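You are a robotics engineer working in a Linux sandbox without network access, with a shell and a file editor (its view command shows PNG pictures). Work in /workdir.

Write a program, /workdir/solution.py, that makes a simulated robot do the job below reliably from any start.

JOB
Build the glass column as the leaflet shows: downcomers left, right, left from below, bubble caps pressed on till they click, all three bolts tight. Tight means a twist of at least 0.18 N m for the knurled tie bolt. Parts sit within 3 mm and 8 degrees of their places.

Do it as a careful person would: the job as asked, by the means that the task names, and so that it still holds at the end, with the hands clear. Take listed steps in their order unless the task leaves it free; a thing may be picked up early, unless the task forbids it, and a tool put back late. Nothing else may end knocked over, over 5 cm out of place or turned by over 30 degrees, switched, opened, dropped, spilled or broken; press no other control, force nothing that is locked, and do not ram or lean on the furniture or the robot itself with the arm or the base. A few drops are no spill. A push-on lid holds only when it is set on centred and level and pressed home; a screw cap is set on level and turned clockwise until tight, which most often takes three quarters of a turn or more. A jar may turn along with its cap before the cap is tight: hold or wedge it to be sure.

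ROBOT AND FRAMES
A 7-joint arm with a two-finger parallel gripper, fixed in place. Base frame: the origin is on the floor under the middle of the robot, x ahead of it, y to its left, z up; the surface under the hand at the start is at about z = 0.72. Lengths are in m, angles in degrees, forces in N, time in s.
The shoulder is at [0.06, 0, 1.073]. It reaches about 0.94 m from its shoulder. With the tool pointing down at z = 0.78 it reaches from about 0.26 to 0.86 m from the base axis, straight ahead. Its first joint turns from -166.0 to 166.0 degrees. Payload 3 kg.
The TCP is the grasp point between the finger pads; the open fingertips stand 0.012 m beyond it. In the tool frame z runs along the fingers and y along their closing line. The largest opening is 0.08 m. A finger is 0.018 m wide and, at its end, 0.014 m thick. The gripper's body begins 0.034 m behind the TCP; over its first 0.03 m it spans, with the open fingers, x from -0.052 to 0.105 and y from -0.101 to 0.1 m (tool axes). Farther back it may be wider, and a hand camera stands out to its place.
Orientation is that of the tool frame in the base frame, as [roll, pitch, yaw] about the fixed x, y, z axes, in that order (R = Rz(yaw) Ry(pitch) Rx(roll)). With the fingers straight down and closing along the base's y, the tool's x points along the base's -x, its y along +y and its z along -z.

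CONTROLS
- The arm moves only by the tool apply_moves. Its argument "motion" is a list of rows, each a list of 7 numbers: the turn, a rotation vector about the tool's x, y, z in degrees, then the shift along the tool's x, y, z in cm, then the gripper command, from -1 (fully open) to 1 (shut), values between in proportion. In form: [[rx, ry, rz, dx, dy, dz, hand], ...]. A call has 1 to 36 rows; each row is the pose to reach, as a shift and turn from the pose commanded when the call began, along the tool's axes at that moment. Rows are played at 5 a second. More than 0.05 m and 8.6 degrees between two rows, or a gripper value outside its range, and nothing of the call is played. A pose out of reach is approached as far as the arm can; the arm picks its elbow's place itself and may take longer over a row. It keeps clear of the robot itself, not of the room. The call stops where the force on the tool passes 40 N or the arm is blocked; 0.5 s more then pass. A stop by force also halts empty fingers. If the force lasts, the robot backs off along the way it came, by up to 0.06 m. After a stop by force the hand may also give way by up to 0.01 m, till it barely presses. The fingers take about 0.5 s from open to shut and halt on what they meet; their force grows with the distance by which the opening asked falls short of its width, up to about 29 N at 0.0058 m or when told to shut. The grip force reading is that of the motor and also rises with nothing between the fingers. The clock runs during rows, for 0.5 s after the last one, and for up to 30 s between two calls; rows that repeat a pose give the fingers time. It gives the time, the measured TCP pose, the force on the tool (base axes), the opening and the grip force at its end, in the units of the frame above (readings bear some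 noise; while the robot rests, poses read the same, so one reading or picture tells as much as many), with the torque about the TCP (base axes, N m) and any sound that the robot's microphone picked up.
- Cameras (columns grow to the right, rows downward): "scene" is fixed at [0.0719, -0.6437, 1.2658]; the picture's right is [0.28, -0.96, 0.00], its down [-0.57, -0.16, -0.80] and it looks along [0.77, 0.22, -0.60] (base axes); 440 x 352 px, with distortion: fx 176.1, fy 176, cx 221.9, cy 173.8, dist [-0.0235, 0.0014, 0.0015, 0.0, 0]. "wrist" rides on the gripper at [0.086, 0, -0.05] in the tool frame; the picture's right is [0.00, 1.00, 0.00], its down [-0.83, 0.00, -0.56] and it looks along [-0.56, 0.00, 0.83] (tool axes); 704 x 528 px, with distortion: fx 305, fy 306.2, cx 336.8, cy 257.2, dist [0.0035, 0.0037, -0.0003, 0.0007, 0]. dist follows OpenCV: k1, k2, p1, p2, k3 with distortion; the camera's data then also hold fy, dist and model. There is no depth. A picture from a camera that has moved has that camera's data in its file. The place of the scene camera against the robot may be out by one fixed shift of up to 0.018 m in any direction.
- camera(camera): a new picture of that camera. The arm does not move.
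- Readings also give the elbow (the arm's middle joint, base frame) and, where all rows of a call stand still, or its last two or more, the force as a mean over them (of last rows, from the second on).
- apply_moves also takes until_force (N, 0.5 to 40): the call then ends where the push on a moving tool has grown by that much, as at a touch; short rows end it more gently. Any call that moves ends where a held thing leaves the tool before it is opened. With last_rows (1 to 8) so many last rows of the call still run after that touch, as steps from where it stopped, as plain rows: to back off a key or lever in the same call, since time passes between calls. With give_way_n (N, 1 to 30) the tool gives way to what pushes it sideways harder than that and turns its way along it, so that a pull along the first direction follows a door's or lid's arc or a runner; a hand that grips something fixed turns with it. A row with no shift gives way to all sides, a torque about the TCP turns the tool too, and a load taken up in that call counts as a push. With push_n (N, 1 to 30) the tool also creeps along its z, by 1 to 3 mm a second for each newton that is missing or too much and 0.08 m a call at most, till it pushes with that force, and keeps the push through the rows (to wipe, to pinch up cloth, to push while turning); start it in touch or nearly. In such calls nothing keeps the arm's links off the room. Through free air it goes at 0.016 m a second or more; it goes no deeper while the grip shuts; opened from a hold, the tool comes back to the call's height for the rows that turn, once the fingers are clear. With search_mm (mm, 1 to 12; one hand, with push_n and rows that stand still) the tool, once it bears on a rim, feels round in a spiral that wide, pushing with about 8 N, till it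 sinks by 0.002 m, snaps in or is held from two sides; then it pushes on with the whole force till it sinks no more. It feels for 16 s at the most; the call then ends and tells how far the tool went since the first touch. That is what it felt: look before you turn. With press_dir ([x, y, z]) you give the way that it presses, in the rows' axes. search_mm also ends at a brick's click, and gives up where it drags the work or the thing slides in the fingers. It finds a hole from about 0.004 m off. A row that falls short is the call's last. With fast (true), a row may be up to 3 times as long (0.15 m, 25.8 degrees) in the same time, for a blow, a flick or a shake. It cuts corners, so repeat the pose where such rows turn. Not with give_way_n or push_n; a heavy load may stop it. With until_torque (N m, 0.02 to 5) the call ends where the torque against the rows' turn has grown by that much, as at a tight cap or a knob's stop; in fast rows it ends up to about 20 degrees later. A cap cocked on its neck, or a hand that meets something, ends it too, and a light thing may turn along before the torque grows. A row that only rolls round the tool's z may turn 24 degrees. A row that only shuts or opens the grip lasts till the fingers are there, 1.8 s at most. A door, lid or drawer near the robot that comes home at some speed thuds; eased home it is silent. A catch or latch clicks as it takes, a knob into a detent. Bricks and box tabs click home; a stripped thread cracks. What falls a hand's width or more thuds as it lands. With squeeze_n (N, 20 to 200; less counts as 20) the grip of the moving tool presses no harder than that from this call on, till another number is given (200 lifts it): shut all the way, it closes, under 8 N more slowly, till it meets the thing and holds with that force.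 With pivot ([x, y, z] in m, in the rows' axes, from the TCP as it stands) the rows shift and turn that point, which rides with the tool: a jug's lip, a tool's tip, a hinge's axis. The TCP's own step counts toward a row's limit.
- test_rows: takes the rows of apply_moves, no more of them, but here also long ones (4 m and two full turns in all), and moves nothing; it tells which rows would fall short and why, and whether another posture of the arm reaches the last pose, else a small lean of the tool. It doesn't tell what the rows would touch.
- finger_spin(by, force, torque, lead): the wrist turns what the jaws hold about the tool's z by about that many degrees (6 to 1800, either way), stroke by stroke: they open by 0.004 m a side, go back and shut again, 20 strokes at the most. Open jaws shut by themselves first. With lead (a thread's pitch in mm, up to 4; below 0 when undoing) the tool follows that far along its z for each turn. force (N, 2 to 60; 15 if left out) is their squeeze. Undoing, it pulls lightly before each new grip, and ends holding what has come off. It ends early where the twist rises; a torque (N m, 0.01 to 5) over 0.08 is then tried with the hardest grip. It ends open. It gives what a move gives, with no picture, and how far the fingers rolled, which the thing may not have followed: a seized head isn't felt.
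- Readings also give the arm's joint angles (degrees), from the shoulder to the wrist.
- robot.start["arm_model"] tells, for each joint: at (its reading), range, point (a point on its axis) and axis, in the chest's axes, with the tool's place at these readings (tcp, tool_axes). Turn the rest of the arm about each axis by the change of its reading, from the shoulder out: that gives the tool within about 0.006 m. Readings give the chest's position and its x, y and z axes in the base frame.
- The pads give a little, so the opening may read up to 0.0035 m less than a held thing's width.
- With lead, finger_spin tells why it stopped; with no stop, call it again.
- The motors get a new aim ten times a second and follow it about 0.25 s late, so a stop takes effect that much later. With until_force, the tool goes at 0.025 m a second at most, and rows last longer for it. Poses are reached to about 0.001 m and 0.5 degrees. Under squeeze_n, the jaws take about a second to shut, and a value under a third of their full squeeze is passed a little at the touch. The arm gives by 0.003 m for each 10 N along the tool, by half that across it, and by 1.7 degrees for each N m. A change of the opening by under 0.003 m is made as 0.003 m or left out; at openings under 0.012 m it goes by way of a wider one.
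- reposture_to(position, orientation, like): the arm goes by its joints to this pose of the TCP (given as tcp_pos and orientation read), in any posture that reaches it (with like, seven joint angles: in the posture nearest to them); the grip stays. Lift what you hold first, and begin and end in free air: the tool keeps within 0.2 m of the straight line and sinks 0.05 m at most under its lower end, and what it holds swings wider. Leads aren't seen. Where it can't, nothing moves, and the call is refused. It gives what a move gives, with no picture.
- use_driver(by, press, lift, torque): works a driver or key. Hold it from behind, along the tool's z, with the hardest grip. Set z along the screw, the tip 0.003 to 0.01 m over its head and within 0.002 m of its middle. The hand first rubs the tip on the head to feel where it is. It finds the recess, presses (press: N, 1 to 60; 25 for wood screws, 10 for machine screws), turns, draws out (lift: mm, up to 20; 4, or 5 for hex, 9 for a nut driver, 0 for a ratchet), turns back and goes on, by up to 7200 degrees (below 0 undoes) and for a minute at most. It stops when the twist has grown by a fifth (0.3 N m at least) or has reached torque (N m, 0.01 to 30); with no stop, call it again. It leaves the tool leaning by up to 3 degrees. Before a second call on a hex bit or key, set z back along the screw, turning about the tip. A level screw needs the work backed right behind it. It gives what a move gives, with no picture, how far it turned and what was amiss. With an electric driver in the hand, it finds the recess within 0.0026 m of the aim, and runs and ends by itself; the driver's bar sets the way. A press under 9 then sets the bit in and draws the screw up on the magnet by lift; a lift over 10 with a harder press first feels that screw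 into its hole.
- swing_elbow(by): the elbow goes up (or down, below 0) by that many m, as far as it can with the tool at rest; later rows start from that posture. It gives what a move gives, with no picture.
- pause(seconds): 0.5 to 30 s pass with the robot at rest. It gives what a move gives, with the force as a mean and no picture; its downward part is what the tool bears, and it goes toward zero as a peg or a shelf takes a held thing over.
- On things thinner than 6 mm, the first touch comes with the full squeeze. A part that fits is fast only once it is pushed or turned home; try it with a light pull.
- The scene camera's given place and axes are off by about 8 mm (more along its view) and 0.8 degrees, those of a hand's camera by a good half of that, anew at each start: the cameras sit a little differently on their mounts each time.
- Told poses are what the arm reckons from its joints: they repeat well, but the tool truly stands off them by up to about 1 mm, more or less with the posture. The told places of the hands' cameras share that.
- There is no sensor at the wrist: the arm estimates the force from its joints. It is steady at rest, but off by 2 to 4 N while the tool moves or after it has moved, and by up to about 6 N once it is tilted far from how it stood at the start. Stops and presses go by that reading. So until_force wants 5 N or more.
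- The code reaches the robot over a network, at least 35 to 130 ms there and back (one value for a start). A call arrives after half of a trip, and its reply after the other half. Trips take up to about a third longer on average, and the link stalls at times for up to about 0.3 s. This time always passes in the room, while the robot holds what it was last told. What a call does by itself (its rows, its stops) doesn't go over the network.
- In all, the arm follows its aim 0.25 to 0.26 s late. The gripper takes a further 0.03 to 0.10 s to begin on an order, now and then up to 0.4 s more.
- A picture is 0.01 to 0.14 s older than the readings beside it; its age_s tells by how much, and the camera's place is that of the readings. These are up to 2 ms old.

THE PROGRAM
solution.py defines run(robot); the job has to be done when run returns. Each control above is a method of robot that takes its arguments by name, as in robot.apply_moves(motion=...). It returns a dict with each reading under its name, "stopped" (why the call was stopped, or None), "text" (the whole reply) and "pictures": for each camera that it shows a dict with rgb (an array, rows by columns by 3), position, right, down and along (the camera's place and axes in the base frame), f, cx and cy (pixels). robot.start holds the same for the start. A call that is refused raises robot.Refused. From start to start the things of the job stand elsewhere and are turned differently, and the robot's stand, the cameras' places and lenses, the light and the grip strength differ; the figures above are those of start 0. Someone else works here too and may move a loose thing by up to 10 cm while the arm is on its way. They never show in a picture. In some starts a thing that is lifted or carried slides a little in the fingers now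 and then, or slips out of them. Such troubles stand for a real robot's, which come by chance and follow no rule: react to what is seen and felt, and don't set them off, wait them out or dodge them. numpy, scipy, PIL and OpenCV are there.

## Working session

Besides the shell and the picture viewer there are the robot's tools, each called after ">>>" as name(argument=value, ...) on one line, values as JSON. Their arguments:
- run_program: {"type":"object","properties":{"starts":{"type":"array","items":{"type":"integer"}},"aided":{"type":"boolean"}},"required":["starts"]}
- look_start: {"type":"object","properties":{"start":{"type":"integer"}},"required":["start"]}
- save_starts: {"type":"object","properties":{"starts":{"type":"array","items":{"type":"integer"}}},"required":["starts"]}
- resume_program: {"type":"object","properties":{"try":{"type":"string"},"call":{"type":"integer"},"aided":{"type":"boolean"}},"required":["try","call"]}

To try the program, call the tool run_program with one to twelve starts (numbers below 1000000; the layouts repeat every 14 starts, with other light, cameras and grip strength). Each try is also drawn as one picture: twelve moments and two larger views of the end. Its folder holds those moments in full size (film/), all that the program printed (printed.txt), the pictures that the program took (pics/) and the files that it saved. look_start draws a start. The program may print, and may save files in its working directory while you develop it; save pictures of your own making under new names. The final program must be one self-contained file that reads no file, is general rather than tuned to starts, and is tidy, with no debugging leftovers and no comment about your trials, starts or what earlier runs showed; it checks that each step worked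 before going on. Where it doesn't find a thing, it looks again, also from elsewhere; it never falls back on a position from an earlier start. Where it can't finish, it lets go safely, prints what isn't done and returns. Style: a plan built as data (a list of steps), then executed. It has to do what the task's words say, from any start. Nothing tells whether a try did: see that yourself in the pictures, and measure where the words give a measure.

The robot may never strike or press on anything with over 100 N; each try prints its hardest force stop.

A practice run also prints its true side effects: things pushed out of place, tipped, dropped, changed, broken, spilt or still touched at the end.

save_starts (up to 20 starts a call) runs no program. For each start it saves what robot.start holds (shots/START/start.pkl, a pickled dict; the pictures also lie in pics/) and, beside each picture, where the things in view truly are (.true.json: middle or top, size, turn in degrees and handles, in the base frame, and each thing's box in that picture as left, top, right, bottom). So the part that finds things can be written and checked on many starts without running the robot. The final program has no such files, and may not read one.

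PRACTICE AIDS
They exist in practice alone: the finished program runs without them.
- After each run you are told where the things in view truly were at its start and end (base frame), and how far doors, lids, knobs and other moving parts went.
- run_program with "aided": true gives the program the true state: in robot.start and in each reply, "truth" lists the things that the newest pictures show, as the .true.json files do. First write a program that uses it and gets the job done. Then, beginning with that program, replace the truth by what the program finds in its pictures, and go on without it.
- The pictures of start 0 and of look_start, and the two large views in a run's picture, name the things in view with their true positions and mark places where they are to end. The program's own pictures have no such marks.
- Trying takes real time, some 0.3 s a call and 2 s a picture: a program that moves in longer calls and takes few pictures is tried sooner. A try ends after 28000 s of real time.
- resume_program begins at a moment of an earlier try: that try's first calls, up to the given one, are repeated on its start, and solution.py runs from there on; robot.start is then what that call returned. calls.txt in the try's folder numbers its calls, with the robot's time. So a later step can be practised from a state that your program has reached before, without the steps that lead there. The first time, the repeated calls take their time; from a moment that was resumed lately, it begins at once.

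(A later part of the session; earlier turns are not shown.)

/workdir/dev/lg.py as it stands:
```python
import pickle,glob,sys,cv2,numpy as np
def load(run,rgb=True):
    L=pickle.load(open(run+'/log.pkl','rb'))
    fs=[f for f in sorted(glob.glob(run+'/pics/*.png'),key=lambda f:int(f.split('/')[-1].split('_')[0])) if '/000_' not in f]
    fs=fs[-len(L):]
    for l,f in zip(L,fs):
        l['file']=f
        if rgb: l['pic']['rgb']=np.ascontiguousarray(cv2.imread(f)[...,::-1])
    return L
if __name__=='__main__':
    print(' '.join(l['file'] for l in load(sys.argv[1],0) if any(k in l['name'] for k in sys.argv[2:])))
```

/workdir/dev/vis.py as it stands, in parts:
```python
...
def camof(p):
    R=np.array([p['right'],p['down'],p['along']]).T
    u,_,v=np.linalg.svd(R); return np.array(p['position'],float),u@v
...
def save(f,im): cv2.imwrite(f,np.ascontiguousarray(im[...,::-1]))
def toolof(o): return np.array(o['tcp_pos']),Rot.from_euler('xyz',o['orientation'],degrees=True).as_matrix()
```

```bash
mkdir -p /workdir/src; cd /workdir
cat > src/a_head.py <<'E'
"""Builds the bubble plate column with a fixed arm, a two-finger hand and its wrist camera."""
from dataclasses import dataclass, field, replace

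import cv2
import numpy as np
from scipy.spatial.transform import Rotation

UP = np.array([0.0, 0.0, 1.0])
MM = 0.001


class Trouble(Exception):
    """A step did not work."""


def rot(vector):
    return Rotation.from_rotvec(vector, degrees=True).as_matrix()


def rotvec(matrix):
    return Rotation.from_matrix(matrix).as_rotvec(degrees=True)


def yawed(angle):
    return rot(UP * angle)


def toward(angle):
    return np.array([np.cos(np.radians(angle)), np.sin(np.radians(angle)), 0.0])


def bearing(vector):
    return float(np.degrees(np.arctan2(vector[1], vector[0])))


def wrap(angle, period=360.0):
    return (angle + period / 2) % period - period / 2


def norm(vector):
    return np.linalg.norm(vector, axis=-1)


def unit(vector):
    return vector / np.maximum(norm(vector), 1e-12)[..., None]


def level(point, z=0.0):
    return np.array([point[0], point[1], z])


def angle_between(a, b):
    return float(np.degrees(np.arccos(np.clip(unit(a) @ unit(b), -1, 1))))
E
cat > dev/cal0.py <<'E'
import sys; sys.path.insert(0,'../src')
from a_head import *
from lg import load
from vis import camof,save
np.set_printoptions(suppress=True,precision=2,linewidth=200)
def project(p,X,m):
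    c,R=camof(p); c=c+R@m[:3]*MM; R=R@rot(m[3:6])
    q=(X-c)@R; x,y=q[...,0]/q[...,2],q[...,1]/q[...,2]
    k1,k2,p1,p2,k3=p['dist']; k1=k1+m[10]/100; r=x*x+y*y; g=1+r*(k1+r*(k2+r*k3))
    return np.stack([(p['f']+m[6])*(x*g+2*p1*x*y+p2*(r+2*x*x))+p['cx']+m[8],(p['fy']+m[7])*(y*g+p1*(r+2*y*y)+2*p2*x*y)+p['cy']+m[9]],-1)
def model(g):
    P=[];T=[];K=[]
    t=np.linspace(.05,.95,25)[:,None]
    c=np.array([[g[0],-g[2],0],[g[1],-g[2],0],[g[1],g[2],0],[g[0],g[2],0]])
    for i in range(4):
        a,b=c[i],c[(i+1)%4]; P.append(a+t*(b-a)); T.append(np.tile(unit(b-a),(25,1))); K+=[0]*25
    def circ(c,r,n,k):
        a=np.arange(n)*2*np.pi/n; P.append(c+r*np.c_[np.cos(a),np.sin(a),0*a]); T.append(np.c_[-np.sin(a),np.cos(a),0*a]); K.extend([k]*n)
    for a in (0,120,240): circ(toward(a)*g[3]+UP*g[4],g[5],16,1)
    circ(UP*g[6],g[7],60,2); circ(UP*0,g[7],60,3)
    return np.vstack(P)*MM,np.vstack(T),np.array(K)
def run(runs,sig_i,sig_g,verbose=1):
    D=[]
    for r in runs:
        L=[l for l in load(r) if l['name']=='calib']
        f=[t for l in L for t in l['truth'] if 'flange' in t['name']][0]; yaw=f['yaw']+90
        O=level(f['centre'],.747)-yawed(yaw)@[.008,-.345,0]
        O=min([np.array([.64,.11,.747])]+[level(yawed(-45)@[.64,v,0],.747) for v in (.01,.11,.16)],key=lambda o:norm(o-O))
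        for l in L: l['im']=cv2.GaussianBlur(l['pic']['rgb'].astype(np.float32),(0,0),.8)
        D.append((L,O,yaw))
    n=len(D); N=15
    g0=np.array([-70,80,85,52,-1.5,3.3,5,35.]); x=np.zeros(8+N*n)
    sig=np.r_[[sig_g]*8,np.tile([5,5,5,1,1,1,*[sig_i]*5,5,5,5,2],n)]
    def pts(x,i,l):
        L,O,yaw=D[i]; m=x[8+N*i:8+N*i+N]; P,T,K=model(g0+x[:8]); R=yawed(yaw+m[14]); X=O+m[11:14]*MM+P@R.T
        return project(l['pic'],X,m),X,T@R.T,K,m
    for W in (22,16,10,6,3,2.5,2.5):
        A=[];B=[];KK=[];VV=[]
        for i in range(n):
            for vi,l in enumerate(D[i][0]):
                uv,X,T,K,m=pts(x,i,l); t=unit(project(l['pic'],X+T*1e-4,m)-uv); nn=np.c_[-t[:,1],t[:,0]]
                out=np.cross(T,UP); face=((l['pic']['position']-X)*out).sum(1)>0
                s=np.arange(-W-1,W+1.01,.5); q=(uv[:,None]+s[None,:,None]*nn[:,None]).astype(np.float32)
                pr=cv2.remap(l['im'],q[...,0],q[...,1],cv2.INTER_CUBIC); d=pr[:,2:]-pr[:,:-2]; mag=norm(d); s=s[1:-1]
                mag[K==1]=np.maximum(d[K==1].sum(-1),0)/1.7
                pk=(mag[:,1:-1]>=mag[:,2:])&(mag[:,1:-1]>mag[:,:-2]); sc=pk*np.sqrt(mag[:,1:-1])*np.exp(-.5*(s[1:-1]/W)**2)
                j=sc.argmax(1)+1; ii=np.arange(len(j)); a,b,c=mag[ii,j-1],mag[ii,j],mag[ii,j+1]
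                off=s[j]+.25*(a-c)/np.minimum(a-2*b+c,-1e-6)
                ok=(sc.max(1)>0)&(b>3)&(uv[:,0]>8)&(uv[:,0]<696)&(uv[:,1]>8)&(uv[:,1]<325)&~((K==2)&face)&~((K==3)&~face)&~((K==1)&face&(unit(l['pic']['position']-X)[:,2]<.78))
                J=np.zeros((len(uv),len(x)))
                for k in [*range(8),*range(8+N*i,8+N*i+N)]:
                    y=x.copy(); y[k]+=.01; J[:,k]=((pts(y,i,l)[0]-uv)*nn).sum(1)/.01
                A.append(J[ok]);B.append(off[ok]);KK.append(K[ok]);VV.append(np.full(ok.sum(),vi))
        A=np.vstack(A);B=np.concatenate(B);KK=np.concatenate(KK);VV=np.concatenate(VV);dx=np.zeros(len(x))
        for it in range(8):
            w=1/(1+((B-A@dx)/(W/5))**2)
            dx=np.linalg.solve((A.T*w)@A+np.diag(1/sig**2),(A.T*w)@B-x/sig**2)
        x+=dx; e=B-A@dx
    print('geom',g0+x[:8],'med',np.array([np.median(abs(e[KK==k])) for k in range(4)]),np.array([np.median(abs(e[VV==k])) for k in range(7)]))
    for i in range(n): print(runs[i][-7:],x[8+N*i:8+N*i+N])
    return x
if __name__=='__main__':
    import glob
    R=sorted(glob.glob('../runs/011_*'))
    run(R,3,2); run(R,.001,2)
E
cd dev; time python3 cal0.py
```

```text
geom [-70.37  80.03  85.18  52.51  -2.77   3.77  -5.95  35.  ] med [0.16 0.55 0.98 0.43] [0.23 0.3  0.41 0.3  0.4  0.26 0.35]
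_start0 [-0.28  2.73 -5.78 -0.15 -0.01  0.82  0.51 -0.04 -0.45 -0.2   0.06 -0.87  0.77  1.45 -0.07]
_start1 [ 2.24  3.48 -1.31 -0.2  -0.13  0.11 -0.56 -1.06 -0.64 -0.58 -0.01 -0.21 -0.95  1.86 -0.18]
start11 [ 1.27  3.96 -5.49  0.23 -0.11  0.05 -0.82 -1.28 -1.07 -1.17  0.15 -0.6  -1.4   1.63 -0.05]
start13 [-5.44 -0.08  1.55  0.29  0.22  0.33 -0.02  0.09 -1.52 -1.06 -0.04  1.99  0.7   2.61  0.42]
_start2 [ 1.32  1.45 -2.47  0.08 -0.04 -0.05 -0.41 -0.79 -0.25 -0.63 -0.29  0.72  1.24  2.1  -0.  ]
_start3 [-3.26 -5.71  4.67  0.18  0.03  0.41 -0.72 -0.27 -0.81 -0.78 -0.04 -0.06  1.69  1.13 -0.1 ]
_start4 [-2.57  3.26 -0.26  0.21 -0.34  0.23  0.53 -0.38 -0.77  0.   -0.07 -0.    0.89  1.08 -0.04]
_start5 [-2.   -2.28  3.58 -0.46  0.18  0.02  0.47 -0.44 -0.66  0.88 -0.05  0.88 -1.81  1.67  0.14]
_start6 [-5.17  3.44  1.58 -0.1  -0.04 -0.44 -0.46 -1.29 -0.14 -0.81  0.1   0.88  0.7   1.89  0.18]
_start9 [ 0.24 -2.85  9.39 -0.13 -0.04 -0.1   0.04  0.57 -1.35 -1.21  0.01 -1.98 -0.53  1.87 -0.13]
geom [-70.32  79.95  85.15  52.45  -2.85   3.74  -6.19  35.01] med [0.18 0.59 1.01 0.44] [0.25 0.33 0.43 0.3  0.41 0.31 0.35]
_start0 [-0.36  2.5  -5.48 -0.22  0.08  0.8   0.   -0.   -0.   -0.   -0.   -0.88  0.77  1.42 -0.02]
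_start1 [ 2.22  3.26 -1.55 -0.32 -0.02  0.08  0.   -0.   -0.   -0.    0.   -0.21 -0.96  1.74 -0.13]
start11 [ 1.15  3.7  -5.84 -0.02  0.1   0.03  0.   -0.   -0.   -0.    0.   -0.58 -1.41  1.51 -0.01]
start13 [-5.65 -0.07  1.46  0.11  0.53  0.17  0.    0.   -0.   -0.   -0.    1.91  0.71  2.6   0.66]
_start2 [ 1.32  1.4  -2.81 -0.01  0.   -0.07  0.   -0.   -0.   -0.   -0.    0.73  1.21  2.05  0.02]
_start3 [-3.31 -5.55  4.38  0.08  0.18  0.36 -0.    0.   -0.   -0.   -0.   -0.07  1.68  1.15 -0.02]
_start4 [-2.53  2.95 -0.05  0.18 -0.22  0.16  0.   -0.   -0.   -0.   -0.   -0.01  0.84  0.99  0.05]
_start5 [-2.08 -2.64  3.9  -0.37  0.31 -0.01  0.   -0.   -0.    0.   -0.    0.89 -1.83  1.61  0.21]
_start6 [-5.15  3.11  1.46 -0.28 -0.03 -0.44  0.   -0.   -0.   -0.    0.    0.9   0.67  1.74  0.18]
_start9 [ 0.08 -2.66  9.31 -0.28  0.23 -0.2  -0.    0.   -0.   -0.   -0.   -2.03 -0.51  1.96  0.04]
real	0m13.694s
user	0m16.255s
sys	0m0.654s
```

```bash
cd /workdir; cat > src/b_kit.py <<'E'


# ---------------------------------------------------------------- the kit

ANY, DARK, LIGHT, WARM, COOL = range(5)  # how the inside of an edge differs from its outside


@dataclass(eq=False)
class Shape:
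    """A part of the kit in mm, z up from its lowest point as it stands."""
    name: str
    drums: list                                 # solid: (inner radius, outer radius, from z, to z)
    rings: list = field(default_factory=list)   # round edges: (radius, z, cue[, x, y])
    sides: list = field(default_factory=list)   # flanks of cylinders: (radius, from z, to z, cue)
    lines: list = field(default_factory=list)   # straight edges, anticlockwise: (from, to, cue)
    clear: bool = False                         # its own body hides none of its edges

    @property
    def height(self):
        return max(drum[3] for drum in self.drums) * MM

    @property
    def radius(self):
        return max(drum[1] for drum in self.drums) * MM


@dataclass(eq=False)
class Thing:
    """A shape somewhere: its origin and axes in the base frame."""
    shape: Shape
    at: np.ndarray
    axes: np.ndarray = field(default_factory=lambda: np.eye(3))
    score: float = 0.0

    def point(self, x=0.0, y=0.0, z=0.0):
        return self.at + self.axes @ [x, y, z]

    @property
    def top(self):
        return self.point(z=self.shape.height)

    @property
    def middle(self):
        return self.point(z=self.shape.height / 2)

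    @property
    def tilt(self):
        return angle_between(self.axes[:, 2], UP)

    @property
    def yaw(self):
        return bearing(self.axes[:, 0])


BOLT_CIRCLE = 0.052
BOLT_ANGLES = (0, 120, 240)
DOWNCOMER_OFFSET = 0.018
STEEL = [(-70, -85, 16), (80, -85, 16), (80, 85, 16), (-70, 85, 16)]
LOBES = [toward(angle) * BOLT_CIRCLE / MM for angle in BOLT_ANGLES]

FOOT = Shape("foot", drums=[(0, 35, 16, 20), (24.5, 27, 20, 25)],
             rings=[(35, 20, WARM), (35, 16, WARM)],
             lines=[(STEEL[k - 1], STEEL[k], ANY) for k in range(4)])
GLASS = Shape("glass", drums=[(27.5, 30.3, 0, 34)], clear=True,
              rings=[(30.3, 34, LIGHT), (27.5, 34, DARK), (30.3, 0, LIGHT), (27.5, 0, DARK)])
PLATE = Shape("plate", drums=[(24.5, 27, 0, 11), (24.5, 25.5, 11, 13), (0, 30, 5, 8), (0, 6, 8, 20.5), (0, 4.5, 20.5, 22)],
              rings=[(30, 8, WARM), (30, 5, WARM), (27, 8, COOL), (24.5, 8, WARM), (24.5, 13, WARM), (4.5, 22, DARK)])
DOWNCOMER = Shape("downcomer", drums=[(0, 4, 0, 16), (0, 6, 16, 32)],
                  rings=[(6, 32, ANY), (2.8, 32, DARK)], sides=[(6, 17, 31, WARM)])
CAP = Shape("cap", drums=[(0, 10, 0, 16), (0, 6, 16, 18)],
            rings=[(10, 16, WARM), (10, 0, WARM)], sides=[(10, 1, 15, WARM)])
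FLANGE = Shape("flange", drums=[(0, 27, 0, 5), (0, 38, 5, 13), (10.5, 13.5, 13, 36)],
               rings=[(13.5, 36, ANY), (10.5, 36, ANY)] + [(5, 13, ANY, x, y) for x, y, _ in LOBES],
               lines=[(LOBES[k - 1] + 12 * toward(120 * k - 60) + UP * z, LOBES[k] + 12 * toward(120 * k - 60) + UP * z, WARM)
                      for k in range(3) for z in (5, 13)])
BOLT = Shape("bolt", drums=[(0, 3, 0, 166), (0, 13, 166, 178)],
             rings=[(13, 178, DARK), (13, 166, DARK)], sides=[(13, 167, 177, DARK), (3, 48, 160, ANY)])
THERMOMETER = Shape("thermometer", drums=[(0, 10, 0, 24), (0, 21, 24, 38)],
                    rings=[(19.5, 38, LIGHT), (21, 24, ANY)], sides=[(21, 25, 37, ANY)])
E
cat > src/c_view.py <<'E'


# ---------------------------------------------------------------- pictures

def finger_boxes(opening):
    """The fingers as boxes (low corner, high corner) in the tool frame."""
    half = opening / 2
    steps = [(0.009, half, half + 0.0155, -0.007, 0.012),
             (0.010, half + 0.007, half + 0.021, -0.018, -0.007),
             (0.011, half + 0.008, half + 0.027, -0.034, -0.018)]
    return ([[(-x, y0, z0), (x, y1, z1)] for x, y0, y1, z0, z1 in steps]
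            + [[(-x, -y1, z0), (x, -y0, z1)] for x, y0, y1, z0, z1 in steps])


def corners(boxes):
    pick = np.array([[i, j, k] for i in (0, 1) for j in (0, 1) for k in (0, 1)])
    return np.array(boxes)[:, pick, np.arange(3)]


class View:
    """A picture of the wrist camera. Its mount is a shift (mm) and a turn (degrees) off the told pose."""

    def __init__(self, picture, mount, tcp, tool, opening):
        self.picture, self.tcp, self.tool, self.opening = picture, tcp, tool, opening
        self.rgb = cv2.GaussianBlur(np.asarray(picture["rgb"], np.float32), (0, 0), 0.7)
        left, _, right = np.linalg.svd(np.array([picture["right"], picture["down"], picture["along"]]).T)
        self.told = np.array(picture["position"], float), left @ right
        self.mount(mount)
        self.mask_hand()

    def mount(self, mount):
        self.eye = self.told[0] + self.told[1] @ mount[:3] * MM
        self.axes = self.told[1] @ rot(mount[3:])

    def mask_hand(self):
        self.free = np.zeros(self.rgb.shape[:2], np.uint8)
        self.free[5:-5, 5:-5] = 1
        for box in corners(finger_boxes(self.opening) + [[(-0.02, -0.1, -0.05), (0.02, 0.1, -0.034)]]):
            outline = cv2.convexHull(self.project(self.tcp + box @ self.tool.T).astype(np.int32))
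            cv2.fillConvexPoly(self.free, outline, 0)
            cv2.polylines(self.free, [outline], True, 0, 5)

    def project(self, points):
        """Pixel coordinates of base-frame points; what is behind the lens falls outside the picture."""
        picture, local = self.picture, (points - self.eye) @ self.axes
        depth = np.maximum(local[..., 2], 1e-6)
        x, y = np.clip(local[..., 0] / depth, -4, 4), np.clip(local[..., 1] / depth, -4, 4)
        k1, k2, p1, p2, k3 = picture.get("dist", (0, 0, 0, 0, 0))
        r = x * x + y * y
        gain = 1 + r * (k1 + r * (k2 + r * k3))
        column = picture["f"] * (x * gain + 2 * p1 * x * y + p2 * (r + 2 * x * x)) + picture["cx"]
        row = picture.get("fy", picture["f"]) * (y * gain + p1 * (r + 2 * y * y) + 2 * p2 * x * y) + picture["cy"]
        return np.stack([column, row], -1) - 0.5

    @staticmethod
    def read(image, pixels, method=cv2.INTER_LINEAR):
        flat = pixels.reshape(-1, 2).astype(np.float32)
        padded = np.resize(flat, (len(flat) // 1024 + 1, 1024, 2))
        values = cv2.remap(image, padded, None, method).reshape(-1, *image.shape[2:])
        return values[:len(flat)].reshape(*pixels.shape[:-1], *image.shape[2:])

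    def colour(self, points):
        return self.read(self.rgb, self.project(points))

    def shows(self, points):
        return self.read(self.free, self.project(points), cv2.INTER_NEAREST) > 0


def warmth(rgb):
    return (rgb[..., 0] - rgb[..., 2]) / (rgb.mean(-1) + 10)


def inside(shape, points, margin=0.15):
    """Which points (mm, in the shape's frame) lie in its body."""
    radius, z = np.hypot(points[..., 0], points[..., 1]), points[..., 2]
    return np.any([(radius > (inner + margin if inner else -1)) & (radius < outer - margin)
                   & (z > low - 0.01) & (z < high - 0.01) for inner, outer, low, high in shape.drums], 0)


def outline(thing, view, others=()):
    """The edges of a thing that a view shows: points (m, its own frame), tangents, outward directions, cues."""
    shape, eye = thing.shape, (view.eye - thing.at) @ thing.axes / MM
    edges = []
    for radius, z, cue, *centre in shape.rings:
        out = np.array([toward(a) for a in np.linspace(0, 360, int(16 + 2 * radius), endpoint=False)])
        edges.append((out * radius + [*(centre or (0, 0)), z], np.cross(UP, out), out, cue))
    for radius, low, high, cue in shape.sides:
        if norm(eye[:2]) > 2 * radius:
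            for sign in (-1, 1):
                out = toward(bearing(eye) + sign * np.degrees(np.arccos(radius / norm(eye[:2]))))
                edges.append((out * radius + np.linspace(UP * low, UP * high, int(5 + (high - low) / 5)), UP, out, cue))
    for start, end, cue in shape.lines:
        along = unit(np.subtract(end, start))
        out = np.cross(along, UP)
        if start[2] == max(line[0][2] for line in shape.lines) or (eye - start) @ out > 0:
            edges.append((np.linspace(start, end, 32)[1:-1], along, out, cue))
    points, tangents, outs = (np.vstack([np.broadcast_to(edge[k], edge[0].shape) for edge in edges]) for k in range(3))
    cues = np.concatenate([np.full(len(edge[0]), edge[3]) for edge in edges])
    rays = points[:, None] + unit(eye - points)[:, None] * np.geomspace(0.6, 70, 36)[:, None]
    seen = view.shows(thing.at + points * MM @ thing.axes.T)
    for other in (thing, *others):
        if not other.shape.clear and norm(other.middle - thing.middle) < 0.06 + thing.shape.height / 2:
            seen &= ~inside(other.shape, ((thing.at - other.at) / MM + rays @ thing.axes.T) @ other.axes).any(1)
    return points[seen] * MM, tangents[seen], outs[seen], cues[seen]


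def edge_pixels(thing, view, points, tangents, outs):
    """Where edges fall in the picture, and their outward normals there."""
    pixels, ahead, beyond = (view.project(thing.at + (points + 1e-4 * step) @ thing.axes.T) for step in (0, tangents, outs))
    normals = unit(ahead - pixels)[:, ::-1] * [1, -1]
    return pixels, normals * np.where(((beyond - pixels) * normals).sum(1) < 0, -1, 1)[:, None]


def edge_profiles(view, pixels, normals, cues, reach):
    """Along each normal, in half pixels: the strength of an edge there, and whether it is of the expected kind."""
    offsets = np.arange(-2 * np.ceil(reach) - 4, 2 * np.ceil(reach) + 5) / 2
    rgb = view.read(view.rgb, pixels[:, None] + offsets[:, None] * normals[:, None], cv2.INTER_CUBIC)
    strength = norm(rgb[:, 4:-2] - rgb[:, 2:-4])
    lighter = (rgb[:, 2:-4] - rgb[:, 4:-2]).sum(-1)
    warmer = warmth(rgb[:, :-6]) - warmth(rgb[:, 6:])
    fitting = np.choose(cues[:, None], [True, lighter < 0, lighter > 0, warmer > 0.07, warmer < -0.07])
    return offsets[3:-3], strength, fitting


def nearest_edges(view, pixels, normals, cues, reach):
    """How far along each normal the picture has the edge; nan where it has none."""
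    offsets, strength, fitting = edge_profiles(view, pixels, normals, cues, reach)
    before, here, after = strength[:, :-2], strength[:, 1:-1], strength[:, 2:]
    peaks = (here >= after) & (here > before) & (here > 4) & fitting[:, 1:-1]
    merit = peaks * np.sqrt(here) * np.exp(-(offsets[1:-1] / reach) ** 2)
    best = np.arange(len(pixels)), merit.argmax(1)
    fraction = (before[best] - after[best]) / np.minimum(before[best] - 2 * here[best] + after[best], -1e-6) / 4
    return np.where(merit[best] > 0, offsets[1:-1][best[1]] + fraction, np.nan)


def adjust(views, pose_of, spread, reaches=(3, 2, 2), start=None, others=()):
    """Fits the parameters of pose_of (prior: zero, give or take spread) to the edges in the views.

    Returns them and the thing, scored by the share of its edges that the pictures bear out.
    """
    spread = np.array(spread, float)
    values = np.zeros(len(spread)) if start is None else np.array(start, float)
    free, score = np.flatnonzero(spread), 0.0
    for reach in reaches:
        slopes, misses = [], []
        for view in views:
            thing = pose_of(values)
            points, tangents, outs, cues = outline(thing, view, others)
            if len(points) < 8:
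                continue
            pixels, normals = edge_pixels(thing, view, points, tangents, outs)
            misses.append(nearest_edges(view, pixels, normals, cues, reach))
            columns = []
            for nudge in np.eye(len(values))[free] * 0.01:
                moved = pose_of(values + nudge)
                columns.append(((view.project(moved.at + points @ moved.axes.T) - pixels) * normals).sum(1) / 0.01)
            slopes.append(np.transpose(columns))
        if not misses:
            break
        slopes, misses = np.vstack(slopes), np.concatenate(misses)
        found, misses, step = ~np.isnan(misses), np.nan_to_num(misses), np.zeros(len(free))
        for _ in range(8):
            weighted = slopes.T * found / (1 + ((misses - slopes @ step) / (reach / 4)) ** 2)
            step = np.linalg.solve(weighted @ slopes + np.diag(spread[free] ** -2),
                                   weighted @ misses - values[free] / spread[free] ** 2)
        values[free] += step
        score = float(np.mean(found & (abs(misses - slopes @ step) < 1.0)))
    return values, replace(pose_of(values), score=score)


def best_shift(views, thing, directions, span, others=()):
    """The shift (mm along two directions, up to span) at which a thing's edges match the pictures best."""
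    steps = np.linspace(-span, span, 2 * int(np.clip(span * 2, 6, 25)) + 1)
    shifts = np.stack(np.meshgrid(steps, steps), -1).reshape(-1, 2)
    merit = np.zeros(len(shifts))
    for view in views:
        points, tangents, outs, cues = outline(thing, view, others)
        if len(points) < 8:
            continue
        pixels, normals = edge_pixels(thing, view, points, tangents, outs)
        moved = view.project(thing.at + points @ thing.axes.T + (shifts * MM @ directions)[:, None])
        along = ((moved - pixels) * normals).sum(-1)
        offsets, strength, fitting = edge_profiles(view, pixels, normals, cues, abs(along).max() + 1)
        strength = (strength * fitting)[np.arange(len(points)), np.rint((along - offsets[0]) * 2).astype(int)]
        merit += (strength / (strength + 15)).sum(1)
    return shifts[np.argmax(merit - 1e-6 * norm(shifts))]


def displaced(thing, frame, pivot, change):
    """A thing shifted (mm) along and turned (degrees) about the axes of a frame at a pivot."""
    turn = rot(frame @ change[3:])
    return replace(thing, at=pivot + frame @ change[:3] * MM + turn @ (thing.at - pivot), axes=turn @ thing.axes)


def locate(views, thing, spread, span=0, frame=np.eye(3), pivot=None, others=()):
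    """Refines a thing's pose; spread tells how far it may be off in shift (mm) and turn (degrees)."""
    pivot = thing.at if pivot is None else pivot
    start = np.zeros(6)
    if span:
        loosest = np.argsort(spread[:3])[1:]
        start[loosest] = best_shift(views, thing, frame.T[loosest], span, others)
    return adjust(views, lambda change: displaced(thing, frame, pivot, change), spread, start=start, others=others)[1]


def calibrate(views, foot):
    """The camera's mount and the foot's pose that best explain several views of the foot."""
    def pose_of(values):
        for view in views:
            view.mount(values[:6])
        return displaced(foot, np.eye(3), foot.at, values[6:])

    values, foot = adjust(views, pose_of, [5, 5, 5, 0.6, 0.6, 0.6, 8, 8, 2, 0, 0, 3], (24, 18, 12, 8, 5, 3, 2, 2))
    return values[:6], foot
E
cat > dev/common.py <<'E'
import glob,pickle,os,sys,json
import numpy as np
for f in sorted(glob.glob('/workdir/src/[a-y]_*.py')): exec(compile(open(f).read(),f,'exec'))
from lg import load
from vis import save
np.set_printoptions(suppress=True,precision=2,linewidth=200)
def mkview(l,m=np.zeros(6)):
    o=l['o']; v=View(l['pic'],m,np.array(o['tcp_pos']),Rotation.from_euler('xyz',o['orientation'],degrees=True).as_matrix(),o['width']); v.l=l; return v
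def kit_of(s):
    s%=14
    if s in(0,13): return level(yawed(-45)@[.64,.16,0],.732),-45
    if s==2: return level(yawed(-45)@[.64,.11,0],.732),-45
    if s in(6,8,9): return level(yawed(-45)@[.64,.01,0],.732),-45
    return np.array([.64,.11,.732]),0
def startno(r): return int(r.rstrip('/').split('start')[-1])
def overlay(v,things,size=400,pad=1.25,others=(),label=''):
    uv=[];cu=[]
    for t in things:
        P,T,O,C=outline(t,v,others); uv.append(v.project(t.at+P@t.axes.T)); cu.append(C)
    uv=np.vstack(uv); cu=np.concatenate(cu)
    if len(uv)==0: return np.zeros((size,size,3),np.uint8)
    c=(uv.min(0)+uv.max(0))/2; h=max(22,(uv.max(0)-uv.min(0)).max()/2*pad); s=size/2/h
    M=np.array([[-s,0,size/2+s*c[0]],[0,-s,size/2+s*c[1]]])
    im=cv2.warpAffine(v.picture['rgb'],M,(size,size),flags=cv2.INTER_CUBIC)
    for p,k in zip(uv@M[:,:2].T+M[:,2],cu): cv2.circle(im,(int(p[0]*16),int(p[1]*16)),20,[(0,255,0),(0,80,255),(255,255,0),(255,0,0),(0,255,255)][k],-1,cv2.LINE_AA,4)
    cv2.putText(im,label,(3,14),0,.45,(255,0,255)); return im
def grid(ims,cols):
    ims=ims+[ims[0]*0]*(-len(ims)%cols)
    return np.vstack([np.hstack(ims[i:i+cols]) for i in range(0,len(ims),cols)])
E
cat > dev/t_cal.py <<'E'
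from common import *
import time
C={}
for r in sorted(glob.glob('../runs/011_*'))+['../runs/004_start7']:
    s=startno(r); O,yaw=kit_of(s)
    if s==7: L=[dict(o=o,pic=c['pictures']['wrist']) for o,c in (pickle.load(open(f'{r}/c{k}.pkl','rb')) for k in (1,2,8,10,4,9,5))]
    else: L=[l for l in load(r) if l['name']=='calib']
    V=[mkview(l) for l in L]; t=time.time()
    for sub in (range(7),(0,1,2,4,5)):
        m,f=calibrate([V[i] for i in sub],Thing(FOOT,O+[.004,-.003,0],yawed(yaw+1)))
        V[0].mount(m); tc=(V[0].tcp-V[0].eye)@V[0].axes
        print(s,m,'tcp',tc*1000,'foot',(f.at-O)*1000,'%.2f'%(f.yaw-yaw),'%.2f'%f.score,'%.1fs'%(time.time()-t))
        C.setdefault(s,(m,f.at,f.yaw))
pickle.dump(C,open('cal.pkl','wb'))
E
cd dev; python3 t_cal.py
```

```text
0 [-0.18  2.34 -5.08 -0.16 -0.03  0.77] tcp [ 1.33 40.76 96.8 ] foot [-0.99  0.92  0.38] -0.03 0.88 0.2s
0 [-0.26  2.31 -5.19 -0.17 -0.01  0.75] tcp [ 1.37 40.76 96.93] foot [-1.03  0.93  0.49] -0.00 0.88 0.4s
1 [ 2.18  3.11 -1.25 -0.28 -0.09  0.12] tcp [-0.48 39.27 92.3 ] foot [-0.37 -0.95  0.77] -0.17 0.90 0.2s
1 [ 2.22  3.05 -0.96 -0.27 -0.12  0.2 ] tcp [-0.42 39.34 92.  ] foot [-0.29 -0.97  0.46] -0.26 0.91 0.4s
11 [ 1.1   3.52 -5.43  0.04  0.02  0.07] tcp [-0.32 39.51 96.13] foot [-0.77 -1.36  0.47] -0.02 0.89 0.2s
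11 [ 1.1   3.4  -4.9   0.05  0.01  0.15] tcp [-0.24 39.65 95.59] foot [-0.71 -1.37  0.04] -0.13 0.89 0.4s
13 [-5.28 -0.08  1.67  0.18  0.34  0.53] tcp [ 4.81 42.45 88.34] foot [1.97 0.98 1.82] 0.28 0.85 0.2s
13 [-5.11  0.27  1.14  0.18  0.31  0.76] tcp [ 4.87 42.1  88.86] foot [2.11 1.05 2.51] 0.04 0.91 0.4s
2 [ 1.46  1.18 -2.34  0.04 -0.11 -0.06] tcp [-2.3  41.74 93.4 ] foot [0.62 1.35 0.91] -0.02 0.89 0.2s
2 [ 1.38  0.96 -2.18  0.02 -0.08 -0.12] tcp [-2.3  41.93 93.26] foot [0.55 1.37 0.65] 0.05 0.89 0.3s
3 [-3.25 -5.51  4.61  0.16  0.1   0.31] tcp [ 2.29 48.04 85.83] foot [-0.24  1.69  0.24] 0.00 0.87 0.2s
3 [-3.32 -5.39  4.31  0.17  0.11  0.3 ] tcp [ 2.33 47.93 86.13] foot [-0.26  1.68  0.55] 0.02 0.88 0.3s
4 [-2.85  2.71  0.38  0.21 -0.24  0.27] tcp [ 2.09 40.1  90.11] foot [-0.13  0.89 -0.01] -0.02 0.85 0.2s
4 [-2.97  2.67  0.48  0.19 -0.24  0.27] tcp [ 2.2  40.11 90.02] foot [-0.04  0.85  0.04] -0.02 0.88 0.3s
5 [-2.01 -2.7   3.94 -0.35  0.21  0.03] tcp [ 3.04 44.05 86.88] foot [ 0.72 -1.78  0.91] 0.12 0.89 0.2s
5 [-2.13 -2.46  3.5  -0.33  0.26  0.04] tcp [ 3.09 43.85 87.3 ] foot [ 0.65 -1.75  1.42] 0.15 0.90 0.3s
6 [-5.02  2.92  1.83 -0.23 -0.15 -0.39] tcp [ 4.07 39.38 88.94] foot [0.79 0.81 0.7 ] 0.09 0.92 0.2s
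6 [-5.08  2.96  1.61 -0.23 -0.11 -0.48] tcp [ 4.01 39.35 89.15] foot [0.72 0.84 0.88] 0.19 0.93 0.3s
9 [ 0.27 -2.67  9.63 -0.21  0.08 -0.08] tcp [ 0.59 45.86 81.95] foot [-2.07 -0.34  0.98] -0.11 0.89 0.2s
9 [ 0.27 -2.61  9.53 -0.21  0.09  0.07] tcp [ 0.71 45.79 82.05] foot [-2.04 -0.35  1.1 ] -0.24 0.89 0.3s
7 [-0.4  -1.11 -0.11  0.05 -0.62 -0.09] tcp [ 0.2  44.32 91.08] foot [-0.48  1.18  0.93] -0.17 0.91 0.2s
7 [-0.26 -1.18 -0.24  0.03 -0.67 -0.01] tcp [ 0.21 44.35 91.23] foot [-0.51  1.24  1.02] -0.27 0.91 0.3s
```

```bash
cd /workdir && ls && ls src dev runs
```

```text
dev
pics
runs
shots
solution.py
src
start0
tab.py
dev:
cal.pkl
cal0.py
common.py
lg.py
lib0.py
lib1.py
mont.py
pr.sh
t_cal.py
vis.py

runs:
002_start1
003_start7
004_start7
006_start12
007_start7
008_start7
009_start7
010_start7
011_start0
011_start1
011_start11
011_start13
011_start2
011_start3
011_start4
011_start5
011_start6
011_start9

src:
a_head.py
b_kit.py
c_view.py
```

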